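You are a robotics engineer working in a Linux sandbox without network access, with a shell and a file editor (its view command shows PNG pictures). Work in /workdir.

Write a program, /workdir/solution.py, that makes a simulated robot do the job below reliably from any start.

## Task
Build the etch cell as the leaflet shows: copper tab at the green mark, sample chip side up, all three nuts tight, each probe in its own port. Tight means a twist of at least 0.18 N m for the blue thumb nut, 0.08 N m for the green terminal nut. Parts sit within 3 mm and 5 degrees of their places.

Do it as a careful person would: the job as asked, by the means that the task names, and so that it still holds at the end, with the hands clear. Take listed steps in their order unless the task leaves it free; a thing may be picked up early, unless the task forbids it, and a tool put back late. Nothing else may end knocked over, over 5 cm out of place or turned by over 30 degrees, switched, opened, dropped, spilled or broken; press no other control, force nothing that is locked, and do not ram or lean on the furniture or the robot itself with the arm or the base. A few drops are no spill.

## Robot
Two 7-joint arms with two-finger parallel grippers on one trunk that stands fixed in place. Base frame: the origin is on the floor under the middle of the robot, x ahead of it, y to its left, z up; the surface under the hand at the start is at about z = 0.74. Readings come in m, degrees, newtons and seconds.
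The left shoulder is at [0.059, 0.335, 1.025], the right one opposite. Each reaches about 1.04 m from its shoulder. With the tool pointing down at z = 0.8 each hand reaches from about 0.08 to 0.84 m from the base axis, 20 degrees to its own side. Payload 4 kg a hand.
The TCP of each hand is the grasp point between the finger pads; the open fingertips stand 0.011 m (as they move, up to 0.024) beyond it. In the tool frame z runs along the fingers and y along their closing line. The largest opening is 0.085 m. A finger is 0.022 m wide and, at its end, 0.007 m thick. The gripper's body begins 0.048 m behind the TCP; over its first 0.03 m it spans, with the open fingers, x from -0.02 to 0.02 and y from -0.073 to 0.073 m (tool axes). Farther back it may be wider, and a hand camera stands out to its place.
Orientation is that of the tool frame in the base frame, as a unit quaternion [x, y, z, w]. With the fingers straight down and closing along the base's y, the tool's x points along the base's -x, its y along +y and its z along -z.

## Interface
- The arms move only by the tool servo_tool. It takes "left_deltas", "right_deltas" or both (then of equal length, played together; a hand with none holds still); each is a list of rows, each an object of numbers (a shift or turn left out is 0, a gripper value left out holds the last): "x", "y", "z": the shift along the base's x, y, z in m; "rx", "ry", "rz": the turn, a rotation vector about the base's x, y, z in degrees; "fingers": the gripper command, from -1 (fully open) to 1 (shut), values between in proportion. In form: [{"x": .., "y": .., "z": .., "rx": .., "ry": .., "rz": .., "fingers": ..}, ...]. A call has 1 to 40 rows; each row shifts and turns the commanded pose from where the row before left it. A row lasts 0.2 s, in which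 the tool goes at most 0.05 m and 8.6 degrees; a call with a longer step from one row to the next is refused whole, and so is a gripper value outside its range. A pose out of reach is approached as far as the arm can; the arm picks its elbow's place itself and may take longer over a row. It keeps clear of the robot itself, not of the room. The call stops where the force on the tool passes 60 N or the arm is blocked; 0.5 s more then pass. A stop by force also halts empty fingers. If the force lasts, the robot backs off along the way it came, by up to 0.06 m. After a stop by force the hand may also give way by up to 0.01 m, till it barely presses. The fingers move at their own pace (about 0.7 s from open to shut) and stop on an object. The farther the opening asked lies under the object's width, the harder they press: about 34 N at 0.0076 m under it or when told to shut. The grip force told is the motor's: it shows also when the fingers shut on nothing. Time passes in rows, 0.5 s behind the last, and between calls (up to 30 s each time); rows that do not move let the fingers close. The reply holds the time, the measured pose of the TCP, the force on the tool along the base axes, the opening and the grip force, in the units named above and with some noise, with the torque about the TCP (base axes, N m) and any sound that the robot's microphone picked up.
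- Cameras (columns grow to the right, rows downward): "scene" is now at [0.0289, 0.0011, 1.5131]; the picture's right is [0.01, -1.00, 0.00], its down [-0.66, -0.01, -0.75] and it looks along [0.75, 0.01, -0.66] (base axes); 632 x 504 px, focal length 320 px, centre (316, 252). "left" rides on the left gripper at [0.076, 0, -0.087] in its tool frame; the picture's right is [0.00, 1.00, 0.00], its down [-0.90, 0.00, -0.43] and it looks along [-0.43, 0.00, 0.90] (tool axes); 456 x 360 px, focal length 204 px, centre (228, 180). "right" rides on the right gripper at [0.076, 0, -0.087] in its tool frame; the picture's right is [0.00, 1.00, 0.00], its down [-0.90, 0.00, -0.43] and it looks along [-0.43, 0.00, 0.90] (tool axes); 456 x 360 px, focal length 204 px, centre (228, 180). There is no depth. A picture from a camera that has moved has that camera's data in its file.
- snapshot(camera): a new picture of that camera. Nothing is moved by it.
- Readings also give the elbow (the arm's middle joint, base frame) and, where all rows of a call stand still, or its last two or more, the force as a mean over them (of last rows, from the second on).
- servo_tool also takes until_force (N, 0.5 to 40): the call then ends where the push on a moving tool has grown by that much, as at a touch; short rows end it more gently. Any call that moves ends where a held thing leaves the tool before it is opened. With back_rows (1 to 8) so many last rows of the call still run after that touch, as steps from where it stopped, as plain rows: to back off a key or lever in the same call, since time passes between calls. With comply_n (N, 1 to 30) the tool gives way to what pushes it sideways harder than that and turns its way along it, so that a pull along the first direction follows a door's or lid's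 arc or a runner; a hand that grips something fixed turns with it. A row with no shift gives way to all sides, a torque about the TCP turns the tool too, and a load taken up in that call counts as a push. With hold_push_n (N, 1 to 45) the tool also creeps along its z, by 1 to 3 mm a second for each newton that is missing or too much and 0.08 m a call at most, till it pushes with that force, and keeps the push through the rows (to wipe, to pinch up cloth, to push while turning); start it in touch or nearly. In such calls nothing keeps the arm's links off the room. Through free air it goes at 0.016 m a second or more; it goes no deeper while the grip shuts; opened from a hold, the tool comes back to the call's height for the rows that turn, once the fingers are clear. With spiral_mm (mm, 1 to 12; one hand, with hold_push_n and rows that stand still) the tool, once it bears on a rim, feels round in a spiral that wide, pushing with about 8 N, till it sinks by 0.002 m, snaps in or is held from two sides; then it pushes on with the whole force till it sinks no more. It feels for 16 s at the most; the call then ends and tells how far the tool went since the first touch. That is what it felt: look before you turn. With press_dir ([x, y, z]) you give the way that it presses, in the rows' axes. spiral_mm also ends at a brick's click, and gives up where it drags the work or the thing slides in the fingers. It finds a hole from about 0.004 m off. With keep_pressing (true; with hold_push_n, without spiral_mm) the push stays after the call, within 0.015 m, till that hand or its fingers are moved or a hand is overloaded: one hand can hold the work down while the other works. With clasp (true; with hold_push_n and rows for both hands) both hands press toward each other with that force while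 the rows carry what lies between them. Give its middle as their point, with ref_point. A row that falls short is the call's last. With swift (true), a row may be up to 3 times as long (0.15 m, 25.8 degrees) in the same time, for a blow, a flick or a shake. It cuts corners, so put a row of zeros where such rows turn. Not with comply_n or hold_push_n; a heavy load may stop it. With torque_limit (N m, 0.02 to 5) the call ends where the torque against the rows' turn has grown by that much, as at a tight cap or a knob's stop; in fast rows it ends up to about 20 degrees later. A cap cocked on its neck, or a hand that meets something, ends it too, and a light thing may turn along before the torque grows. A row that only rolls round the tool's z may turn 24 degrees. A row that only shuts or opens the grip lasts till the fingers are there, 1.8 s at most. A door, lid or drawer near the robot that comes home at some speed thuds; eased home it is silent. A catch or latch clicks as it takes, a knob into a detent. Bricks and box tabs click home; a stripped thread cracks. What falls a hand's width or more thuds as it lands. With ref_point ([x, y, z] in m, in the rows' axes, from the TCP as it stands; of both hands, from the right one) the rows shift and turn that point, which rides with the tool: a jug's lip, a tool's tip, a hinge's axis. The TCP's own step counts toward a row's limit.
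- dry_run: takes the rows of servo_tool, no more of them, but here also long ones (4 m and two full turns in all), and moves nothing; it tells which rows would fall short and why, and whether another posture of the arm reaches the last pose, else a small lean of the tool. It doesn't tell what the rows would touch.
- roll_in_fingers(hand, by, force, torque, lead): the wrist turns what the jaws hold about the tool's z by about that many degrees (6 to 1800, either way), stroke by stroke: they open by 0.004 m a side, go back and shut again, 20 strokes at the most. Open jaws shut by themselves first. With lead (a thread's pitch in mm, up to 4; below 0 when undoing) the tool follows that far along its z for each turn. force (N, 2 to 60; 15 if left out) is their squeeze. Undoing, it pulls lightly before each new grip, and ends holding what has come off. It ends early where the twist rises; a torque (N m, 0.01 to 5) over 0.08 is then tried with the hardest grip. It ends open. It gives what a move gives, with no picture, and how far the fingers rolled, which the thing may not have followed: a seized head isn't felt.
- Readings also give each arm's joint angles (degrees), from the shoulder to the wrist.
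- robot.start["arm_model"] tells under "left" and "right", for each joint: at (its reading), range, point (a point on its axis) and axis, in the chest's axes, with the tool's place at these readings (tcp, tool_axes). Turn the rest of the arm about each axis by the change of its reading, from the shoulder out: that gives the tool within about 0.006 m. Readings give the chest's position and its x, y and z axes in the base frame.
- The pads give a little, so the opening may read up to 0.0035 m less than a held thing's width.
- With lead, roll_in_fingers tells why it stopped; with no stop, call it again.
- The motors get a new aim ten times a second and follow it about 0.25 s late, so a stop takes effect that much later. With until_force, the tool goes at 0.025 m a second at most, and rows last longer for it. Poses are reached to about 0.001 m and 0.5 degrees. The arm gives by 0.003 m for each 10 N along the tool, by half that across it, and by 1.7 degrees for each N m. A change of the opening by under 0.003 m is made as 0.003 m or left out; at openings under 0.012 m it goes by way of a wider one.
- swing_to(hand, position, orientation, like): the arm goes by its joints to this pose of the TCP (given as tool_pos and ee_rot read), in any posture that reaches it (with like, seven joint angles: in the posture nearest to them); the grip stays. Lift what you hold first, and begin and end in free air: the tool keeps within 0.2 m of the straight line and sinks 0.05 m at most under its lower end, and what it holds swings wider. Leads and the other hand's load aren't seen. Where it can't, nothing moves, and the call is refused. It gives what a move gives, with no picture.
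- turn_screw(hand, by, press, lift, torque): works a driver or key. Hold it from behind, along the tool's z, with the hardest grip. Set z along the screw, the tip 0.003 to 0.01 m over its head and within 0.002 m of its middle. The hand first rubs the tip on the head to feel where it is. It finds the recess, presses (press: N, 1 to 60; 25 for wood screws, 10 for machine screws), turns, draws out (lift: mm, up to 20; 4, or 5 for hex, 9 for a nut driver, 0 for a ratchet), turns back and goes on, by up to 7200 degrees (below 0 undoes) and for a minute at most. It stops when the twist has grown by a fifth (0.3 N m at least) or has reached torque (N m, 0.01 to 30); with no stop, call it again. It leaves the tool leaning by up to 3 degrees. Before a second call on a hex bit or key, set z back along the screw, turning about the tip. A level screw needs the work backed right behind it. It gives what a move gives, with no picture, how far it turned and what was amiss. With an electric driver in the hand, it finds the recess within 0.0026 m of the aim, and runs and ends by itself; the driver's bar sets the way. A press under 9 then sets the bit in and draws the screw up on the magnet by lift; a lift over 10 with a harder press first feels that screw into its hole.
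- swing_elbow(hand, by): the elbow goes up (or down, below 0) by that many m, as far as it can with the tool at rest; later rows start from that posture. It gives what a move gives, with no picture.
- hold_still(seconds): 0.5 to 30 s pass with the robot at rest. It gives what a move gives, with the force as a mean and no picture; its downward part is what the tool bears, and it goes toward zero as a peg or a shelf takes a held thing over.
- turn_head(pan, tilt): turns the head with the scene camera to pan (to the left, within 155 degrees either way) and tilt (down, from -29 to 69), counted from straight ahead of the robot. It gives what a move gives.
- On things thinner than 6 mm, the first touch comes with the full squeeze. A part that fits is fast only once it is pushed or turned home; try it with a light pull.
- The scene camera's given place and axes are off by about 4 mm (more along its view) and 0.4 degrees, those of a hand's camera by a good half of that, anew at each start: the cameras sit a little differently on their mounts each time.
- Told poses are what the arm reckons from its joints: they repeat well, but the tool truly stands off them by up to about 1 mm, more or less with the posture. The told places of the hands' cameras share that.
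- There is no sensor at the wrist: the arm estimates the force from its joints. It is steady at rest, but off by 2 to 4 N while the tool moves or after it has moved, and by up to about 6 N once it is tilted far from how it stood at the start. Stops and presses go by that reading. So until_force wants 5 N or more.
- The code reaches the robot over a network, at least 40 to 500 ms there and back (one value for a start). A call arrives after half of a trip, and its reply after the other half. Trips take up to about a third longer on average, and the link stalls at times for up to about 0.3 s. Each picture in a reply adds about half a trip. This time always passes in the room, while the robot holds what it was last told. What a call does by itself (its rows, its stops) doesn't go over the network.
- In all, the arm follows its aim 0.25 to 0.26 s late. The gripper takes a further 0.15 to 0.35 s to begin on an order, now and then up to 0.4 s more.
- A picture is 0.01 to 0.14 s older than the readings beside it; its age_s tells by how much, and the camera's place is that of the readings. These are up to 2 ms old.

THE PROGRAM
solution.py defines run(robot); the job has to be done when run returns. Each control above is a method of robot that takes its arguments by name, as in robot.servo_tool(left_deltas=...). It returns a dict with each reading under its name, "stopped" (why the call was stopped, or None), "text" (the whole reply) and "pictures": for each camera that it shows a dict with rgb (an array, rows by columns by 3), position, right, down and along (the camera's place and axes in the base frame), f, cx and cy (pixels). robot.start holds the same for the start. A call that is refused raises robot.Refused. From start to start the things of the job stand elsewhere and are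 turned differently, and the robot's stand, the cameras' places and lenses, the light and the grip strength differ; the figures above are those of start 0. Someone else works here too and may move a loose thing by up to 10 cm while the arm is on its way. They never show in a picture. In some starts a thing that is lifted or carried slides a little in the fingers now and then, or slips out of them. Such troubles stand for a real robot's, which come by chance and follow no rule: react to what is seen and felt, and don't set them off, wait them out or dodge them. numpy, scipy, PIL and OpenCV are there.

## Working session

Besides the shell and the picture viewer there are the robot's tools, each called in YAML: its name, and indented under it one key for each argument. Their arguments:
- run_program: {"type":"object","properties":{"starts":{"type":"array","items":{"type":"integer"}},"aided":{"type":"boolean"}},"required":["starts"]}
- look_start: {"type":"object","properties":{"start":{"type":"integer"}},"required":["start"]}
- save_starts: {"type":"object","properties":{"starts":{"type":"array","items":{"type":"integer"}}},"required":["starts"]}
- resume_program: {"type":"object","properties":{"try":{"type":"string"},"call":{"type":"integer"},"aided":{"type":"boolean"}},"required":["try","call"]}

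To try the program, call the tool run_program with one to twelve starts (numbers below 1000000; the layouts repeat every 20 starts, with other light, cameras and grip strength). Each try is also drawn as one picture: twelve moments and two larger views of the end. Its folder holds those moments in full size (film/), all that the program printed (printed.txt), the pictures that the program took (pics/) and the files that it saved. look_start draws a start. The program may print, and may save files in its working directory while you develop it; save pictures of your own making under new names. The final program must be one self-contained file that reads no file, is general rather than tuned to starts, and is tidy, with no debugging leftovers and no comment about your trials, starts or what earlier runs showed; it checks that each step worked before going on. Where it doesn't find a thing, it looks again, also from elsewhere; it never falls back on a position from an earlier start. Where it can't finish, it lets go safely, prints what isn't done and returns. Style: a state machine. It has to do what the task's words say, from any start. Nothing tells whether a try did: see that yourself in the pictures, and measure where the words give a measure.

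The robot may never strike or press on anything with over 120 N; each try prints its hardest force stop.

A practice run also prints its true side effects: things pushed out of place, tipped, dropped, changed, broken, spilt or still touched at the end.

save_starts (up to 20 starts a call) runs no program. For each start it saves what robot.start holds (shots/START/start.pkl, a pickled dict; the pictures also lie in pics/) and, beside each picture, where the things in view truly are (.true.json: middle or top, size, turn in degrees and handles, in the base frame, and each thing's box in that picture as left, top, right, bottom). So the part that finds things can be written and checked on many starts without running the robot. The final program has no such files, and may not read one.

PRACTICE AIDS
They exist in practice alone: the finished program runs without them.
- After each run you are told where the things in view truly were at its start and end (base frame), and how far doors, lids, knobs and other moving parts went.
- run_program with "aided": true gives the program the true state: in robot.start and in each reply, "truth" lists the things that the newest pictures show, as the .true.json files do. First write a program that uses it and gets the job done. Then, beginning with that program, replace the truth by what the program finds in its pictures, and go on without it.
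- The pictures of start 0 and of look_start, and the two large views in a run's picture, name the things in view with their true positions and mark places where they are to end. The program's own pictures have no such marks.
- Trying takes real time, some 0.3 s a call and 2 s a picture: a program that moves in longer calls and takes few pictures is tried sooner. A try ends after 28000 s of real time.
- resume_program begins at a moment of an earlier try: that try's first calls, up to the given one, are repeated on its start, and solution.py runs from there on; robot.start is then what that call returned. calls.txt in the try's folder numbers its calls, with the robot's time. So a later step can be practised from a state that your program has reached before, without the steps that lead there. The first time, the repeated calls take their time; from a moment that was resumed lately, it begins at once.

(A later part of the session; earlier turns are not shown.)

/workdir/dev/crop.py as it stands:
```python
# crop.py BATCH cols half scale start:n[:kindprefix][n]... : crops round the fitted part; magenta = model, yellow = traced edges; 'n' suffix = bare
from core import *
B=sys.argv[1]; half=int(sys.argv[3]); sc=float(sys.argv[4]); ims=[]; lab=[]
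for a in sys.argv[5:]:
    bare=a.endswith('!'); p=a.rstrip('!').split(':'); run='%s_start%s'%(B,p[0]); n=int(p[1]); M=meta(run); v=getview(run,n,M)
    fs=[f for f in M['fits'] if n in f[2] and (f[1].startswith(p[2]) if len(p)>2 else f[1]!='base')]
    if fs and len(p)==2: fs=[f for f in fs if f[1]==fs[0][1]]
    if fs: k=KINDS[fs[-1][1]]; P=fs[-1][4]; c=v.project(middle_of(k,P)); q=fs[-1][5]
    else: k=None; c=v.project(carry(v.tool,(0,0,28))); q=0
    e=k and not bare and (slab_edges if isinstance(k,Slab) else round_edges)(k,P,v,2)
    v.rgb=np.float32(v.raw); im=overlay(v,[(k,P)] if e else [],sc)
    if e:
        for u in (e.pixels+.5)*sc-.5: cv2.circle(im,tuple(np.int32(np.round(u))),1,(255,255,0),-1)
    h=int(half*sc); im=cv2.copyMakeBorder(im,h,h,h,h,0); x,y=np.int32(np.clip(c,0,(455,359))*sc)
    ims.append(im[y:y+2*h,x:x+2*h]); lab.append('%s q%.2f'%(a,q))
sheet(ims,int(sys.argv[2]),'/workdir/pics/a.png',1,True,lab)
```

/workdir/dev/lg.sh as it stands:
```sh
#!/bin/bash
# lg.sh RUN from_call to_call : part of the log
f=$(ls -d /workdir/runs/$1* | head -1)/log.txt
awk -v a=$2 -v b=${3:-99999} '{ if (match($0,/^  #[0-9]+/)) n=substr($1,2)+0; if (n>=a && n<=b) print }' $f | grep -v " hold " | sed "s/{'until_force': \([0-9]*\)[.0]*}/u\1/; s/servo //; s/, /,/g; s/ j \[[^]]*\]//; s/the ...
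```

```bash
cd /workdir/dev; for r in 020_start102 020_start115; do echo $r; grep -A7 -E "^touch" ../runs/$r/log.txt | grep -vE " hold " | sed "s/ j \[[^]]*\]//" | cut -c1-330; done | head -70
```

```text
020_start102
touch True 41.998470528014536
    edge yellow probe [89] q0.90 [762.9 -271.4 792.4 y-119.9 t0.1] d(-0.04 -0.01 0.01 | 0.0 0.0 -0.0)
  #90 t168 servo r n3 {'hold_push_n': 8, 'spiral_mm': 3, 'press_dir': [0, 0, -1]} pos [761.5, -273.6, 821.5] F [-1.3, 0.9, 0.8] open 14.0 gf 22 STOP stopped in row 3 (right hand): it sank and bears again, or is held from two sides; the commanded pose is now t
      the right tool went since the first touch: [-0.0002, 0.0001, -0.0423]
SPIRAL stopped in row 3 (right hand): it sank and bears again, or is held from two sides; the commanded pose is now the measured one ['time_s: 168.2', 'the right tool went since the first touch: [-0.0002, 0.0001, -0.0423]', 'stopped in row 3 (right hand): it sank and bears again, or is held from two sides; the commanded pose is 
after [-0.0604567  -0.25522152  0.19847053] (-0.21 0.07 -0.24 | 0.1 -0.4 0.0)
--
touch True 43.92024027404659
    edge red probe [118] q0.80 [761.0 -318.9 793.9 y-119.9 t0.2] d(-0.00 -0.01 0.00 | -0.0 -0.0 -0.0)
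  #119 t210 servo r n3 {'hold_push_n': 5, 'spiral_mm': 4, 'press_dir': [0, 0, -1]} pos [760.6, -319.9, 821.3] F [-0.9, 0.8, 1.8] open 14.0 gf 23 STOP stopped in row 3 (right hand): it sank and bears again, or is held from two sides; the commanded pose is now t
      the right tool went since the first touch: [0.0012, 0.0017, -0.044]
SPIRAL stopped in row 3 (right hand): it sank and bears again, or is held from two sides; the commanded pose is now the measured one ['time_s: 210.2', 'the right tool went since the first touch: [0.0012, 0.0017, -0.044]', 'stopped in row 3 (right hand): it sank and bears again, or is held from two sides; the commanded pose is no
after [1.4601033  1.74074622 0.02024027] (2.21 0.40 0.36 | -0.3 0.6 -0.0)
--
touch False 42.19723862817591
    edge blue probe [147] q1.00 [764.3 -226.5 792.2 y-134.6 t0.1] d(0.02 0.01 -0.00 | -0.0 -0.0 0.0)
  #148 t255 servo r n3 {'hold_push_n': 12, 'spiral_mm': 5, 'press_dir': [0, 0, -1]} pos [758.3, -229.8, 821.0] F [-1.7, 0.0, 0.1] open 14.0 gf 23 STOP stopped in row 3 (right hand): it sank and bears again, or is held from two sides; the commanded pose is now t
      the right tool went since the first touch: [-0.005, -0.002, -0.0445]
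SPIRAL stopped in row 3 (right hand): it sank and bears again, or is held from two sides; the commanded pose is now the measured one ['time_s: 255.4', 'the right tool went since the first touch: [-0.005, -0.002, -0.0445]', 'stopped in row 3 (right hand): it sank and bears again, or is held from two sides; the commanded pose is n
after [-4.41073999 -1.89916276 -2.50276137] (-4.92 -1.79 1.40 | -2.2 1.5 -0.6)
020_start115
touch False 42.385747357943615
    edge yellow probe [75] q0.78 [763.3 -272.1 792.3 y-135.3 t0.1] d(-0.08 0.02 0.01 | -0.0 -0.0 -0.0)
  #76 t147 servo r n3 {'hold_push_n': 8, 'spiral_mm': 3, 'press_dir': [0, 0, -1]} pos [759.1, -273.7, 821.3] F [0.3, -2.0, 2.0] open 14.0 gf 21 STOP stopped in row 3 (right hand): it sank and bears again, or is held from two sides; the commanded pose is now t
      the right tool went since the first touch: [-0.0022, 0.0002, -0.0422]
SPIRAL stopped in row 3 (right hand): it sank and bears again, or is held from two sides; the commanded pose is now the measured one ['time_s: 146.8', 'the right tool went since the first touch: [-0.0022, 0.0002, -0.0422]', 'stopped in row 3 (right hand): it sank and bears again, or is held from two sides; the commanded pose is 
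after [-2.01953219  0.13477625 -0.01425264] (-1.32 -1.52 -0.22 | -2.1 2.3 -0.2)
--
touch False 36.92645727672743
    edge red probe [104] q0.89 [761.2 -317.9 787.7 y-135.1 t0.3] d(0.28 -0.01 -0.05 | 0.0 0.0 0.0)
  #105 t188 servo r n3 {'hold_push_n': 5, 'spiral_mm': 4, 'press_dir': [0, 0, -1]} pos [760.0, -319.1, 821.4] F [0.9, -0.4, 1.5] open 14.0 gf 22 STOP stopped in row 3 (right hand): it sank and bears again, or is held from two sides; the commanded pose is now t
      the right tool went since the first touch: [0.001, 0.0007, -0.0086]
SPIRAL stopped in row 3 (right hand): it sank and bears again, or is held from two sides; the commanded pose is now the measured one ['time_s: 187.7', 'the right tool went since the first touch: [0.001, 0.0007, -0.0086]', 'stopped in row 3 (right hand): it sank and bears again, or is held from two sides; the commanded pose is no
after [ 1.71121423  1.52792591 -0.17354272] (2.22 0.13 0.59 | 0.2 -1.8 -0.1)
--
touch True 44.04560348208781
    edge blue probe [133] q0.78 [765.0 -226.6 794.1 y-135.0 t0.1] d(-0.25 0.00 0.04 | 0.0 -0.0 0.0)
  #134 t229 servo r n3 {'hold_push_n': 12, 'spiral_mm': 5, 'press_dir': [0, 0, -1]} pos [759.5, -229.5, 821.6] F [-0.1, -0.9, 1.3] open 14.0 gf 22 STOP stopped in row 3 (right hand): it sank and bears again, or is held from two sides; the commanded pose is now t
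      the right tool went since the first touch: [-0.0039, -0.0014, -0.044]
SPIRAL stopped in row 3 (right hand): it sank and bears again, or is held from two sides; the commanded pose is now the measured one ['time_s: 228.6', 'the right tool went since the first touch: [-0.0039, -0.0014, -0.044]', 'stopped in row 3 (right hand): it sank and bears again, or is held from two sides; the commanded pose is 
after [-3.07194354 -0.8834862  -0.25439652] (-2.80 -1.54 -0.23 | -0.9 0.3 0.1)
```

```bash
cd /workdir/dev; ./lg.sh 020_start110 50 112 150 | grep -v "n1 " | head -60; echo; ./lg.sh 020_start118 88 122 150 | grep -E "==|any|round|PRINT"
```

```text
  #51 t97 r n15  pos [686.8,-32.5,900.0] F [1.0,0.9,0.7] open 85.3 gf 0 
    calibrate [ 0.07  1.07  0.18 -0.11  0.02 -0.03] [687.3 -33.4 739.0 y-85.1 t0.0] q0.98
    edge cell tray [6,9,12,15,32,35,38,41] q0.47 [800.6 -296.4 740.0 y-91.2 t0.0] d(0.32 2.62 0.00 | 0.0 0.0 0.8)
    edge plate tray [6,9,12,15,32,35,38,41] q0.47 [855.2 236.9 740.0 y-89.0 t0.0] d(-0.84 1.19 0.00 | 0.0 0.0 -1.0)
    edge cell tray [6,9,12,15,32,35,38,41] q0.77 [641.1 -294.1 740.0 y-89.6 t0.0] d(2.23 3.03 0.00 | 0.0 0.0 -1.6)
    edge plate tray [6,9,12,15,32,35,38,41] q0.72 [639.5 234.8 740.0 y-90.2 t0.0] d(1.32 -2.45 0.00 | 0.0 0.0 1.8)
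    edge white cell body [6,9,12,15,32,35,38,41] q0.92 [685.0 -294.7 748.7 y90.0 t0.0] d(1.17 -3.03 -3.30 | 0.0 0.0 -2.0)
    edge white cell body [6,9,12,15,32,35,38,41] q0.91 [685.1 -294.8 748.7 y89.9 t0.4] d(1.11 -3.18 -3.33 | -0.3 0.2 -2.1)
    edge white cell body [6,9,12,15,32,35,38,41] q0.91 [685.1 -294.8 748.7 y89.9 t0.4] d(-0.06 -0.16 -0.03 | -0.3 0.2 -0.1)
    edge white cell body [6,9,12,15,32,35,38,41] q0.24 [826.4 36.7 748.1 y0.3 t0.0] d(4.36 0.74 -3.86 | 0.0 0.0 0.3)
    edge white cell body [6,9,12,15,32,35,38,41] q0.25 [825.6 36.7 748.9 y-0.4 t0.3] d(3.57 0.69 -3.08 | -0.3 0.2 -0.4)
    edge white cell body [6,9,12,15,32,35,38,41] q0.25 [825.6 37.8 748.8 y0.0 t0.8] d(-0.74 1.02 0.65 | 0.8 0.2 -0.3)
    edge white cell body [6,9,12,15,32,35,38,41] q0.44 [879.0 -27.4 748.2 y95.7 t0.0] d(0.09 -5.01 -3.81 | 0.0 0.0 -0.3)
    edge white cell body [6,9,12,15,32,35,38,41] q0.46 [877.3 -29.5 749.8 y93.8 t1.9] d(-1.82 -3.16 -2.23 | -0.7 1.8 -2.2)
    edge white cell body [6,9,12,15,32,35,38,41] q0.43 [881.4 -28.8 745.7 y94.5 t2.0] d(-1.66 -2.27 -2.53 | 1.1 1.7 -1.2)
    edge white cell body [6,9,12,15,32,35,38,41] q0.30 [860.8 38.3 744.4 y2.6 t0.0] d(6.77 2.27 -7.63 | 0.0 0.0 2.6)
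    edge white cell body [6,9,12,15,32,35,38,41] q0.26 [859.9 33.6 745.5 y-2.6 t2.1] d(5.92 -2.36 -6.46 | -2.0 0.6 -2.5)
    edge white cell body [6,9,12,15,32,35,38,41] q0.37 [864.0 38.0 742.0 y4.4 t1.7] d(3.19 -0.37 -2.39 | -0.0 -1.7 1.9)
    edge copper plate [6,9,12,15,32,35,38,41] q0.50 [484.8 237.3 749.7 y-0.3 t0.0] d(-1.22 1.29 -2.27 | 0.0 0.0 -0.3)
    edge copper plate [6,9,12,15,32,35,38,41] q0.90 [484.7 237.4 750.1 y-0.1 t6.5] d(-1.30 1.41 -1.85 | 0.2 -6.5 -0.1)
    edge copper plate [6,9,12,15,32,35,38,41] q0.90 [484.7 237.4 750.1 y-0.1 t6.5] d(-0.09 0.12 0.41 | 0.2 -6.5 0.2)
    edge copper plate [6,9,12,15,32,35,38,41] q0.34 [503.0 237.2 746.9 y179.9 t0.0] d(-1.03 2.83 -5.10 | 0.0 0.0 -0.1)
    edge copper plate [6,9,12,15,32,35,38,41] q0.50 [502.5 237.0 753.8 y179.9 t10.6] d(-0.47 3.01 1.85 | 8.8 6.0 -0.6)
    edge copper plate [6,9,12,15,32,35,38,41] q0.51 [502.5 237.0 753.9 y179.9 t10.6] d(0.49 0.18 6.97 | 8.8 6.0 -0.5)
    edge copper plate [6,9,12,15,32,35,38,41] q0.32 [488.7 222.0 747.3 y-10.4 t0.0] d(-1.68 1.69 -4.66 | 0.0 0.0 1.6)
    edge copper plate [6,9,12,15,32,35,38,41] q0.33 [488.4 221.8 749.4 y-10.9 t8.7] d(-1.93 1.46 -2.59 | 8.5 -1.8 1.3)
    edge copper plate [6,9,12,15,32,35,38,41] q0.33 [488.0 223.3 747.8 y-9.6 t5.2] d(-0.89 1.18 0.48 | 5.0 -1.3 0.8)
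    edge copper plate [6,9,12,15,32,35,38,41] q0.30 [487.9 248.3 747.5 y-4.8 t0.0] d(-1.52 -3.93 -4.53 | 0.0 0.0 3.2)
    edge copper plate [6,9,12,15,32,35,38,41] q0.37 [485.8 247.9 750.4 y-6.8 t11.3] d(-3.63 -4.63 -1.64 | 9.9 -5.4 1.6)
    edge copper plate [6,9,12,15,32,35,38,41] q0.53 [485.2 242.3 750.2 y-3.3 t8.3] d(-2.24 -6.26 2.77 | 5.6 -6.1 1.8)
    edge beige sample plate [6,9,12,15,32,35,38,41] q0.85 [672.2 235.3 756.7 y90.0 t0.0] d(-0.59 1.77 4.67 | 0.0 0.0 -2.0)
    edge beige sample plate [6,9,12,15,32,35,38,41] q0.72 [671.1 235.0 760.8 y89.5 t11.3] d(-0.92 2.94 8.83 | 11.2 1.1 -2.6)
    edge beige sample plate [6,9,12,15,32,35,38,41] q0.72 [671.1 235.0 760.8 y89.5 t11.2] d(-0.38 1.14 4.16 | 11.1 1.4 -0.6)
    edge beige sample plate [6,9,12,15,32,35,38,41] q0.40 [672.5 262.8 756.0 y90.0 t0.0] d(-1.15 1.56 4.05 | 0.0 0.0 -2.0)
    edge beige sample plate [6,9,12,15,32,35,38,41] q0.44 [671.0 259.9 761.3 y89.8 t12.7] d(-3.97 3.14 9.29 | 12.7 0.2 -2.2)
    edge beige sample plate [6,9,12,15,32,35,38,41] q0.48 [670.9 258.3 761.6 y90.1 t12.7] d(-4.46 1.59 5.53 | 12.7 -0.3 0.1)
    edge beige sample plate [6,9,12,15,32,35,38,41] q0.44 [672.6 211.7 755.7 y90.0 t0.0] d(-0.21 -2.66 3.70 | 0.0 0.0 2.0)
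    edge beige sample plate [6,9,12,15,32,35,38,41] q0.51 [671.2 213.5 760.9 y91.1 t13.2] d(1.54 -1.11 8.88 | 12.9 -2.9 3.5)
    edge beige sample plate [6,9,12,15,32,35,38,41] q0.53 [670.7 209.4 762.0 y90.2 t12.6] d(-2.34 1.94 6.31 | 12.6 -0.8 0.4)
    edge beige sample plate [6,9,12,15,32,35,38,41] q0.40 [672.8 181.3 755.4 y90.0 t0.0] d(-6.67 1.47 3.39 | 0.0 0.0 -2.0)
    edge beige sample plate [6,9,12,15,32,35,38,41] q0.45 [671.0 183.0 761.4 y90.3 t12.7] d(-4.87 3.22 9.38 | 12.7 -1.0 -1.6)
    edge beige sample plate [6,9,12,15,32,35,38,41] q0.43 [671.3 182.5 760.5 y91.3 t12.9] d(1.23 1.43 5.12 | 12.5 -3.1 1.6)
    edge black seal plate [6,9,12,15,32,35,38,41] q0.88 [750.0 235.4 755.7 y90.0 t0.0] d(-0.59 -0.04 3.71 | 0.0 0.0 2.0)
    edge black seal plate [6,9,12,15,32,35,38,41] q0.88 [749.8 235.3 756.1 y89.8 t0.6] d(-0.67 0.20 4.13 | 0.5 0.4 1.8)
    edge black seal plate [6,9,12,15,32,35,38,41] q0.88 [749.8 235.3 756.1 y89.8 t0.6] d(-0.07 0.25 0.42 | 0.5 0.3 -0.2)
    edge black seal plate [6,9,12,15,32,35,38,41] q0.55 [750.2 252.5 755.5 y90.0 t0.0] d(-3.37 3.96 3.49 | 0.0 0.0 -2.0)
    edge black seal plate [6,9,12,15,32,35,38,41] q0.58 [750.4 253.6 755.1 y89.0 t1.5] d(-2.24 3.69 3.12 | 0.1 1.5 -3.0)
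    edge black seal plate [6,9,12,15,32,35,38,41] q0.56 [750.2 253.3 755.3 y89.2 t1.3] d(0.81 -0.09 -0.18 | 0.1 1.2 -0.8)
    edge black seal plate [6,9,12,15,32,35,38,41] q0.52 [749.6 213.6 756.4 y90.0 t0.0] d(-2.55 4.35 4.36 | 0.0 0.0 2.0)
    edge black seal plate [6,9,12,15,32,35,38,41] q0.53 [749.7 213.5 756.2 y91.0 t1.7] d(-2.67 4.22 4.25 | 0.9 -1.4 3.0)
    edge black seal plate [6,9,12,15,32,35,38,41] q0.53 [749.6 213.5 756.3 y90.8 t1.4] d(-0.07 -0.07 -0.04 | 0.8 -1.1 0.8)
    edge black seal plate [6,9,12,15,32,35,38,41] q0.40 [773.2 -313.7 747.6 y89.9 t0.0] d(-1.62 -3.23 -4.40 | 0.0 0.0 1.9)
    edge black seal plate [6,9,12,15,32,35,38,41] q0.47 [773.0 -313.5 746.9 y89.4 t3.5] d(-1.39 -3.09 -5.07 | 3.3 1.2 1.3)
    edge black seal plate [6,9,12,15,32,35,38,41] q0.47 [773.0 -313.5 747.1 y89.4 t3.5] d(0.27 0.20 -0.54 | 3.4 1.1 -0.6)
    edge grey lid [6,9,12,15,32,35,38,41] q0.90 [595.3 -233.0 747.7 y90.1 t0.0] d(-0.94 -1.31 -4.34 | 0.0 0.0 2.1)
    edge grey lid [6,9,12,15,32,35,38,41] q0.89 [595.3 -233.0 747.6 y90.1 t0.3] d(-0.98 -1.29 -4.37 | 0.2 0.3 2.1)
    edge grey lid [6,9,12,15,32,35,38,41] q0.89 [595.3 -233.0 747.6 y90.1 t0.3] d(-0.03 -0.01 -0.03 | 0.0 0.3 -0.0)
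    edge grey lid [6,9,12,15,32,35,38,41] q0.45 [914.9 -160.1 751.6 y88.1 t0.0] d(-0.01 -0.93 -0.38 | 0.0 0.0 4.1)
    edge grey lid [6,9,12,15,32,35,38,41] q0.52 [916.0 -164.0 750.1 y78.2 t15.9] d(-3.73 -2.45 -1.86 | 13.1 8.9 -6.8)
    edge grey lid [6,9,12,15,32,35,38,41] q0.54 [922.8 -160.3 746.4 y90.1 t10.3] d(0.08 -7.84 -5.23 | 10.2 1.0 1.9)

    any green terminal nut [94,91] q0.98 [473.1 401.1 750.5 y-150.9 t88.9] d(10.05 1.87 10.26 | 119.0 13.5 -121.1)
== CHOOSE green terminal nut call 94 real 343
== LOCATE green terminal nut call 95 real 345
    any green terminal nut [103] q0.91 [462.7 400.7 736.2 y0.1 t32.5] d(-0.20 2.02 -4.10 | 0.5 32.5 -0.1)
== SEARCH green terminal nut call 103 real 365
PRINT green terminal nut: looking for it
    any green terminal nut [103] q0.90 [460.1 399.1 740.7 y0.1 t32.1] d(-2.57 1.92 -3.78 | 0.8 32.1 -0.1)
== LOCATE green terminal nut call 103 real 366
    any green terminal nut [111,108] q0.98 [473.1 401.0 751.2 y-150.6 t88.4] d(7.46 2.04 12.05 | 118.0 13.8 -121.3)
== CHOOSE green terminal nut call 111 real 386
== LOCATE green terminal nut call 112 real 388
    any green terminal nut [120] q0.93 [463.2 401.1 735.2 y0.0 t32.7] d(0.33 2.64 -5.05 | 0.2 32.7 -0.0)
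== SEARCH green terminal nut call 120 real 407
PRINT green terminal nut: looking for it
    any green terminal nut [120] q0.89 [460.3 399.3 740.8 y0.0 t32.3] d(-2.42 2.10 -3.69 | 0.4 32.3 -0.1)
== LOCATE green terminal nut call 120 real 407
```

```bash
cd /workdir/dev; ./lg.sh 020_start115 68 80 170; grep " hold " ../runs/020_start115/log.txt | grep -E "#(70|74|77) "; ./lg.sh 020_start102 143 152 170;  ./lg.sh 020_start110 52 92 150 | grep -E "==|any|round|PRINT|plan" | tail -22
```

```text
  #68 t134 r n1  pos [760.3,-274.6,821.4] F [1.4,-0.3,1.6] open 14.0 gf 22 
  #69 t136 r n7  pos [760.5,-274.6,876.9] F [0.1,-1.2,-0.1] open 14.0 gf 22 
    edge yellow probe [71] q1.00 [762.4 -272.7 804.9 y-134.7 t0.1] d(-0.48 0.02 0.09 | 0.0 0.0 0.0)
  #72 t139 r n3 u7 pos [761.4,-273.8,867.6] F [0.1,-0.7,0.8] open 14.0 gf 22 
  #73 t141 r n9 u7 pos [761.3,-274.1,863.7] F [-2.5,-1.0,7.0] open 14.0 gf 22 
touch False 42.385747357943615
    edge yellow probe [75] q0.78 [763.3 -272.1 792.3 y-135.3 t0.1] d(-0.08 0.02 0.01 | -0.0 -0.0 -0.0)
  #76 t147 r n3 {'hold_push_n': 8,'spiral_mm': 3,'press_dir': [0,0,-1]} pos [759.1,-273.7,821.3] F [0.3,-2.0,2.0] open 14.0 gf 21 STOP stopped in row 3 (right hand): it s
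      the right tool went since the first touch: [-0.0022,0.0002,-0.0422]
SPIRAL stopped in row 3 (right hand): it sank and bears again,or is held from two sides; the commanded pose is now the measured one ['time_s: 146.8','the right tool went 
after [-2.01953219  0.13477625 -0.01425264] (-1.32 -1.52 -0.22 | -2.1 2.3 -0.2)
    edge yellow probe [78] q0.67 [765.2 -271.5 750.3 y-135.2 t3.1] d(-0.25 0.01 0.04 | -0.0 0.0 0.0)
  #79 t149 r n1 u7 pos [759.2,-273.7,821.3] F [0.3,-2.0,1.5] open 14.0 gf 22 
down [-1.91953219  0.13477625 -0.01425264]
  #80 t150 r n1  pos [759.1,-273.7,821.2] F [0.4,-1.9,1.6] open 23.5 gf 0 
  #70 hold [760.3, -274.6, 876.2] F [0.09, -1.28, 0.04]
  #74 hold [761.2, -274.1, 863.6] F [-2.57, -1.11, 6.9]
  #77 hold [759.1, -273.7, 821.3] F [0.29, -2.02, 1.93]
  #144 t243 r n3 u7 pos [762.3,-228.1,870.8] F [-2.3,0.7,2.2] open 14.0 gf 23 
  #145 t246 r n9 u7 pos [763.0,-227.9,865.7] F [-2.6,1.4,7.6] open 14.0 gf 23 
touch False 42.19723862817591
    edge blue probe [147] q1.00 [764.3 -226.5 792.2 y-134.6 t0.1] d(0.02 0.01 -0.00 | -0.0 -0.0 0.0)
  #148 t255 r n3 {'hold_push_n': 12,'spiral_mm': 5,'press_dir': [0,0,-1]} pos [758.3,-229.8,821.0] F [-1.7,0.0,0.1] open 14.0 gf 23 STOP stopped in row 3 (right hand): it
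      the right tool went since the first touch: [-0.005,-0.002,-0.0445]
SPIRAL stopped in row 3 (right hand): it sank and bears again,or is held from two sides; the commanded pose is now the measured one ['time_s: 255.4','the right tool went 
after [-4.41073999 -1.89916276 -2.50276137] (-4.92 -1.79 1.40 | -2.2 1.5 -0.6)
    edge blue probe [150] q1.00 [763.1 -228.8 747.6 y-134.8 t2.6] d(-0.06 0.01 0.01 | -0.0 -0.0 0.0)
  #151 t258 r n2 u7 pos [757.9,-229.8,823.2] F [-0.7,0.2,0.6] open 14.0 gf 22 
down [-4.81073999 -1.89916276 -0.30276137]
  #152 t259 r n1  pos [758.0,-229.8,823.3] F [-0.6,0.2,0.6] open 23.6 gf 0 
    plan right spot grip (-4.19 0.00 -26.29 | 0.0 10.0 0.0) take [759.8 -398.2 774.3 y-90.0 t10.0] leave [490.4 -4.2 766.3 y-85.1 t10.0]
    round orange ring [65] q0.31 [760.3 -392.8 748.0 y-90.0 t0.0] d(-1.22 0.46 0.00 | 0.0 0.0 0.0)
PRINT orange ring: it is no longer where it was seen
== RECOVER orange ring call 65 real 273
== NEXT_STEP orange ring call 68 real 278
== LOCATE orange ring call 68 real 278
    any orange ring [72,75] q0.87 [759.7 -393.6 747.9 y0.0 t0.0] d(-0.11 0.39 -0.12 | 0.0 0.0 0.0)
== CHOOSE orange ring call 75 real 296
== PICK orange ring call 76 real 299
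    plan right spot grip (-5.03 0.00 -25.61 | 0.0 5.0 0.0) take [759.7 -398.7 773.6 y-90.0 t5.0] leave [491.7 -4.7 765.6 y-70.1 t5.0]
    round orange ring [80] q0.16 [757.5 -390.8 748.0 y-90.0 t0.0] d(-2.78 -2.25 0.00 | 0.0 0.0 0.0)
PRINT orange ring: it is no longer where it was seen
== RECOVER orange ring call 80 real 311
== NEXT_STEP orange ring call 83 real 315
== LOCATE orange ring call 83 real 315
    any orange ring [87,90] q0.63 [759.9 -393.7 748.2 y-90.3 t29.6] d(0.23 -0.03 0.24 | 20.1 25.9 -87.2)
== SEARCH orange ring call 90 real 335
PRINT orange ring: looking for it
    any orange ring [87,90] q0.63 [759.9 -393.6 748.5 y-90.3 t30.1] d(0.56 1.29 -4.02 | 20.8 26.1 -87.1)
    any orange ring [87,90] q0.58 [768.7 -387.7 780.0 y-0.6 t33.2] d(-4.52 -1.70 -7.48 | 28.3 17.3 -5.0)
    any orange ring [87] q0.71 [579.6 -257.4 780.4 y0.0 t0.0] d(-9.70 3.18 -7.12 | 0.0 0.0 0.0)
    any orange ring [90,87] q-0.09 [753.0 -384.6 779.8 y0.0 t0.0] d(-0.01 -2.36 -7.73 | 0.0 0.0 0.0)
```

```bash
cd /workdir/dev; cat show.py | head -20; python3 show.py 020_start110 3 1 65 80 87 90; cp ../pics/a.png ../pics/b.png; python3 show.py 020_start118 3 1 100 103 91 94 ; grep -B6 -A3 REFUSED ../runs/020_start102/log.txt | grep -v hold | cut -c1-200
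```

```text
# show.py RUN cols scale n[,crop]... : views with the last fits drawn (rotated 180); crop 'c' = centre half
from core import *
run=sys.argv[1]; run=int(run) if run.isdigit() else run; M=meta(run); ims=[]; sc=float(sys.argv[3])
for a in sys.argv[4:]:
    n=int(a.rstrip('cn')); v=getview(run,n,M); last={}
    for name,k,ns,G,P,q in M['fits']:
        if n in ns and (q>.3 or k not in last): last[k]=P
    v.rgb=np.float32(v.raw)
    if 'c' in a:
        im=overlay(v,[] if 'n' in a else [(KINDS[k],P) for k,P in last.items()],2*sc); h,w=im.shape[:2]; im=im[h//6:h//6+h//2,w//4:w*3//4]
    else: im=overlay(v,[] if 'n' in a else [(KINDS[k],P) for k,P in last.items()],sc)
    ims.append(im)
sheet(ims,int(sys.argv[2]),'/workdir/pics/a.png',1,True,sys.argv[4:])
  #22 t38 servo l n15  pos [661.7, -31.8, 895.2] F [1.1, -2.0, 1.7] open 85.2 gf 0 j [27, 69, -30, 17, 28, 95, 5] 
  #25 t42 servo l n15  pos [661.7, -31.5, 895.6] F [1.3, -3.4, -1.2] open 85.2 gf 0 j [27, 68, -22, 18, 21, 94, -63] 
    calibrate [ 2.02  1.82  2.75 -0.19 -0.09 -0.22] [675.7 -35.4 738.0 y-84.8 t0.0] q0.98
  REFUSED swing_to swing_to was refused: it found no way there; nothing moved
PRINT copper plate: swing_to was refused: it found no way there; nothing moved
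== RECOVER copper plate call 27 real 50
== SURVEY copper plate call 27 real 50
```

View /workdir/pics/b.png

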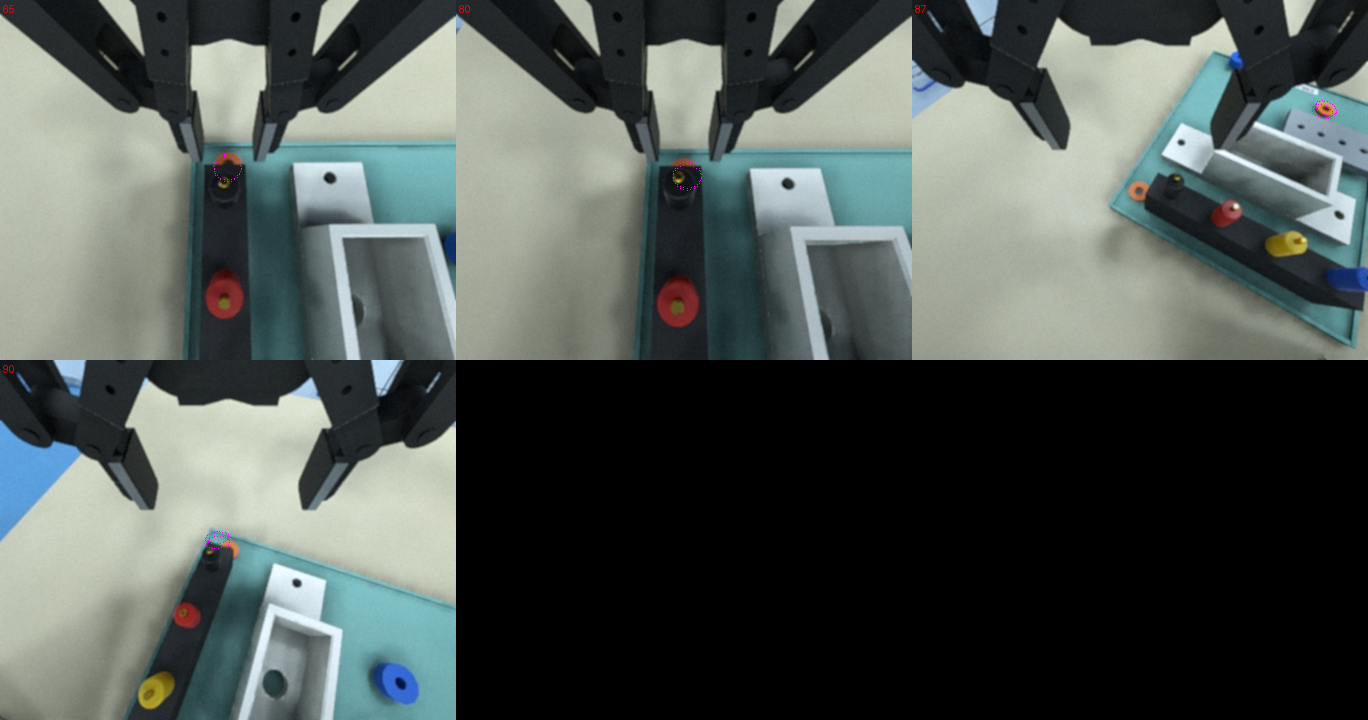

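View /workdir/pics/a.png

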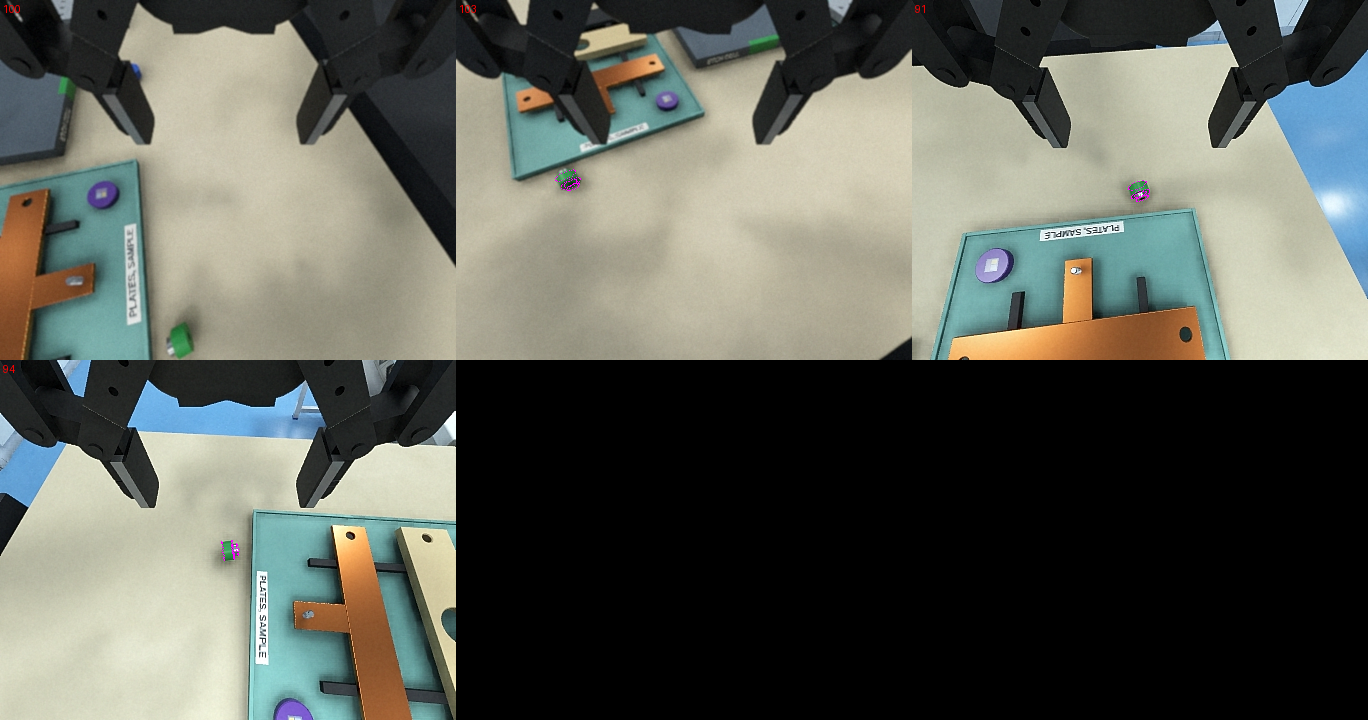

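```bash
cd /workdir/dev; ./lg.sh 020_start104 66 90 190 | grep -vE "edge (c|b|w|gr.y|p)" | tail -28; ./lg.sh 020_start106 62 99 190 | grep -vE "edge (c|bl.c|be|w|gr.y|p)|n1  |dry" | tail -42
```

```text
== CHOOSE green terminal nut call 68 real 226
  #69 dry every row is in reach
== PICK green terminal nut call 69 real 229
    plan left spot grip (15.11 0.00 -25.61 | 0.0 -45.0 0.0) take [685.8 448.6 765.8 y88.3 t45.1] leave [476.5 23.2 765.6 y26.8 t45.0]
  #70 t148 l n1  pos [687.8,422.7,870.2] F [-1.5,0.1,0.8] open 31.3 gf 0 
  #71 t151 l n15  pos [686.1,448.2,797.3] F [-2.6,-0.4,1.3] open 31.3 gf 0 
    patch green terminal nut [73] q0.98 [687.1 422.1 749.3 y0.9 t90.0] d(1.39 -0.02 -0.91 | -0.0 -0.0 -0.0)
  #74 t155 l n7 u7 pos [686.2,447.1,770.1] F [-2.1,0.2,1.9] open 31.3 gf 0 
  #75 t156 l n4 u7 pos [686.3,448.3,765.2] F [-2.8,0.1,4.1] open 31.3 gf 0 
  #76 t157 l n1  pos [686.1,448.4,765.4] F [-3.6,-0.3,3.8] open 20.5 gf 36 
  #77 t159 l n7  pos [685.9,448.0,821.1] F [-1.1,-1.1,0.1] open 20.5 gf 36 
    edge green terminal nut [79] q0.96 [687.1 421.5 805.9 y-0.1 t90.1] d(-0.64 0.01 -0.64 | 0.0 0.0 -0.0)
== SET_DOWN green terminal nut call 79 real 249
  #80 t162 l n37  pos [686.0,447.6,867.9] F [-2.8,0.6,1.3] open 0.0 gf 27 STOP stopped in row 4 (left hand): the held thing left the tool; the commanded pose is now the measured one
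PRINT green terminal nut: the left hand did not get where it was sent: stopped in row 4 (left hand): the held thing left the tool; the commanded pose is now the measured one
== RECOVER green terminal nut call 80 real 251
== NEXT_STEP green terminal nut call 80 real 251
== LOCATE green terminal nut call 80 real 251
  #81 t164 l n1  pos [686.1,447.5,868.0] F [-2.7,0.6,1.4] open 85.3 gf 0 
  #82 t170 l n29  pos [696.3,434.1,869.6] F [-1.1,0.0,1.6] open 85.3 gf 0 
  #85 t176 l n17  pos [690.8,423.0,869.6] F [-1.6,-1.7,2.1] open 85.3 gf 0 
    any green terminal nut [87,84] q-0.31 [687.2 430.8 744.2 y-179.6 t170.3] d(0.22 -0.82 6.75 | 0.0 -172.3 -9.2)
== SEARCH green terminal nut call 87 real 271
PRINT green terminal nut: looking for it
    any green terminal nut [84,87] q0.98 [703.0 435.1 750.7 y143.7 t91.2] d(-10.02 5.56 6.20 | 22.1 89.2 -21.3)
== LOCATE green terminal nut call 87 real 273
  #88 t180 l n1  pos [690.8,423.0,869.6] F [-1.5,-1.8,2.1] open 85.3 gf 0 
  #89 t184 l n16  pos [721.9,432.5,869.8] F [-1.1,-0.5,2.9] open 85.3 gf 0 
  #62 t159 r n20  pos [622.7,-528.0,869.3] F [-0.9,1.1,-1.1] open 85.3 gf 0 
  #65 t164 r n16  pos [615.5,-517.2,869.0] F [0.2,-0.7,0.0] open 85.3 gf 0 
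    any blue thumb nut [67,64] q0.88 [612.3 -528.8 757.2 y179.9 t174.7] d(-0.46 -1.78 19.35 | -0.0 177.5 7.3)
== CHOOSE blue thumb nut call 67 real 298
== PICK blue thumb nut call 68 real 301
    plan right spot grip (-7.76 0.00 10.83 | 0.0 160.0 0.0) take [612.7 -520.2 766.8 y-90.0 t20.0] leave [479.3 -48.5 761.0 y-120.0 t70.0]
  #70 t172 r n12  pos [611.8,-519.3,797.5] F [-0.6,-0.9,1.7] open 36.8 gf 0 
    patch blue thumb nut [72] q0.85 [612.9 -530.7 754.1 y90.0 t180.0] d(-2.74 0.14 1.89 | 0.0 0.0 -0.0)
  #73 t177 r n8 u7 pos [612.7,-521.9,769.6] F [-0.7,0.3,0.5] open 36.8 gf 0 
  #74 t178 r n4 u7 pos [613.0,-521.7,765.3] F [1.0,-1.0,1.4] open 36.8 gf 0 
  #76 t182 r n7  pos [613.1,-521.5,820.6] F [0.0,-0.5,-0.5] open 0.0 gf 24 STOP stopped in row 7 (right hand): the held thing left the tool; the commanded pose is now the measured one
PRINT blue thumb nut: the right hand did not get where it was sent: stopped in row 7 (right hand): the held thing left the tool; the commanded pose is now the measured one
== RECOVER blue thumb nut call 76 real 325
  #78 t185 r n4 u7 pos [613.2,-521.7,832.8] F [0.0,-1.1,-0.5] open 36.8 gf 0 
  #79 t186 r n3  pos [612.8,-521.2,869.3] F [-0.4,-0.9,-0.4] open 36.8 gf 0 
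== NEXT_STEP blue thumb nut call 79 real 331
== LOCATE blue thumb nut call 79 real 331
  #81 t194 r n27  pos [622.4,-533.0,869.3] F [0.2,-0.8,0.9] open 85.3 gf 0 
  #84 t200 r n17  pos [618.5,-521.5,869.0] F [-0.3,-0.6,-1.6] open 85.3 gf 0 
    any blue thumb nut [86,83] q0.91 [614.1 -528.5 757.7 y180.0 t176.4] d(0.95 0.74 30.68 | -0.0 176.6 1.7)
== CHOOSE blue thumb nut call 86 real 350
== PICK blue thumb nut call 87 real 353
    plan right spot grip (-7.76 0.00 10.83 | 0.0 160.0 0.0) take [614.7 -520.5 766.8 y-90.0 t20.0] leave [479.3 -48.5 761.0 y-120.0 t70.0]
  #89 t209 r n16  pos [614.9,-520.2,797.4] F [-0.1,-0.1,1.4] open 36.8 gf 0 
    patch blue thumb nut [91] q0.86 [614.9 -530.9 753.9 y90.0 t180.0] d(-2.63 0.22 2.11 | 0.0 0.0 0.0)
  #92 t213 r n7 u7 pos [614.6,-521.4,769.9] F [-0.6,-0.2,0.7] open 36.8 gf 0 
  #93 t214 r n4 u7 pos [614.6,-522.0,765.4] F [-0.8,-1.2,1.4] open 36.8 gf 0 
  #95 t218 r n7  pos [614.3,-522.4,820.7] F [0.6,-1.0,-1.5] open 26.4 gf 30 
    edge blue thumb nut [97] q1.00 [614.3 -530.7 809.4 y89.7 t180.0] d(-0.43 -0.02 -0.16 | -0.0 -0.0 0.0)
== SET_DOWN blue thumb nut call 97 real 380
  #98 t226 r n38  pos [490.6,-88.6,872.2] F [-1.2,1.0,1.7] open 0.0 gf 25 STOP stopped in row 28 (right hand): the held thing left the tool; the commanded pose is now the measured one
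      heard: thud
PRINT blue thumb nut: the right hand did not get where it was sent: stopped in row 28 (right hand): the held thing left the tool; the commanded pose is now the measured one
== RECOVER blue thumb nut call 98 real 389
== NEXT_STEP blue thumb nut call 98 real 389
== LOCATE blue thumb nut call 98 real 389
```

```bash
cd /workdir/runs; grep -c "== PICK" 01[2-8]*/log.txt 020*/log.txt | tr '\n' ' '; echo; grep -H "PRINT.*\(held thing left\|no longer in the fingers\)" */log.txt | cut -c1-150; grep -H "plan .* grip" 020*/log.txt | grep -v "0.0 0.0 0.0) take" | sed 's/\/log.txt:    plan//' | cut -c1-150; cd ../dev; python3 crop.py 020 4 45 3 104:73! 104:79! 106:91! 106:97! 104:73 104:79 106:91 106:97
```

```text
012_start2/log.txt:1 013_start2/log.txt:3 014_start2/log.txt:0 015_start2/log.txt:0 016_start2/log.txt:0 017_start2/log.txt:11 018_start20/log.txt:18 018_start21/log.txt:16 018_start22/log.txt:6 018_start23/log.txt:6 018_start25/log.txt:6 018_start26/log.txt:7 018_start35/log.txt:6 018_start39/log.txt:17 020_start101/log.txt:1 020_start102/log.txt:0 020_start104/log.txt:3 020_start105/log.txt:1 020_start106/log.txt:4 020_start108/log.txt:2 020_start110/log.txt:3 020_start112/log.txt:3 020_start113/log.txt:1 020_start115/log.txt:0 020_start118/log.txt:2 
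020_start104/log.txt:PRINT green terminal nut: the left hand did not get where it was sent: stopped in row 4 (left hand): the held thing left the tool
020_start106/log.txt:PRINT blue thumb nut: the right hand did not get where it was sent: stopped in row 7 (right hand): the held thing left the tool; 
020_start106/log.txt:PRINT blue thumb nut: the right hand did not get where it was sent: stopped in row 28 (right hand): the held thing left the tool;
020_start101 right spot grip (-22.66 0.00 -21.07 | 0.0 65.0 0.0) take [452.3 353.6 772.6 y-18.7 t28.9] leave [484.3 -21.9 761.1 y-104.5 t65.0]
020_start104 left spot grip (15.11 0.00 -25.61 | 0.0 -45.0 0.0) take [685.8 448.6 765.8 y88.3 t45.1] leave [476.5 23.2 765.6 y26.8 t45.0]
020_start104 left spot grip (-20.08 0.00 -8.74 | 0.0 95.0 0.0) take [713.0 435.5 770.2 y153.9 t15.5] leave [490.0 31.8 770.8 y90.0 t5.0]
020_start104 left spot grip (-16.35 0.00 -19.64 | 0.0 70.0 0.0) take [493.1 20.6 767.1 y90.5 t20.0] leave [486.6 46.0 759.6 y101.8 t70.0]
020_start106 right spot grip (-7.76 0.00 10.83 | 0.0 160.0 0.0) take [612.7 -520.2 766.8 y-90.0 t20.0] leave [479.3 -48.5 761.0 y-120.0 t70.0]
020_start106 right spot grip (-7.76 0.00 10.83 | 0.0 160.0 0.0) take [614.7 -520.5 766.8 y-90.0 t20.0] leave [479.3 -48.5 761.0 y-120.0 t70.0]
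020_start106 left spot grip (-17.54 0.00 -5.80 | 0.0 105.0 0.0) take [811.2 156.5 768.3 y166.1 t15.0] leave [490.0 -25.3 768.3 y90.0 t15.0]
020_start106 left spot grip (-16.35 0.00 -19.64 | 0.0 70.0 0.0) take [490.5 -39.1 767.1 y90.7 t20.0] leave [481.8 -15.8 759.6 y120.0 t70.0]
020_start108 right spot grip (1.90 0.00 -26.29 | 0.0 10.0 0.0) take [808.6 -347.1 766.3 y180.0 t10.0] leave [469.6 1.9 766.3 y-79.1 t10.0]
020_start110 right spot grip (-4.19 0.00 -26.29 | 0.0 10.0 0.0) take [759.8 -398.2 774.3 y-90.0 t10.0] leave [490.4 -4.2 766.3 y-85.1 t10.0]
020_start110 right spot grip (-5.03 0.00 -25.61 | 0.0 5.0 0.0) take [759.7 -398.7 773.6 y-90.0 t5.0] leave [491.7 -4.7 765.6 y-70.1 t5.0]
020_start110 right spot grip (-4.19 0.00 -26.29 | 0.0 10.0 0.0) take [759.6 -398.1 774.3 y-90.0 t10.0] leave [490.4 -4.2 766.3 y-85.1 t10.0]
020_start112 right spot grip (1.56 0.00 -28.31 | 0.0 -5.0 0.0) take [477.5 -425.2 769.3 y-132.5 t18.8] leave [489.1 -88.7 768.3 y-56.2 t5.0]
020_start112 left spot grip (-22.66 0.00 -21.07 | 0.0 65.0 0.0) take [452.7 330.8 772.7 y2.9 t28.7] leave [388.5 22.6 761.1 y93.8 t65.0]
020_start113 left spot grip (-16.04 0.00 -19.53 | 0.0 70.0 0.0) take [692.4 340.5 766.8 y-110.2 t20.0] leave [467.1 -14.2 759.5 y100.6 t70.0]
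020_start118 right spot grip (14.91 0.00 -25.41 | 0.0 -45.0 0.0) take [460.4 -332.0 768.2 y-101.8 t45.0] leave [475.8 64.6 765.4 y-17.9 t45.0]
020_start118 right spot grip (22.16 0.00 -16.50 | -0.0 -90.0 -0.0) take [454.9 394.8 767.0 y11.5 t43.8] leave [413.0 -5.2 772.9 y-60.0 t0.0]
```

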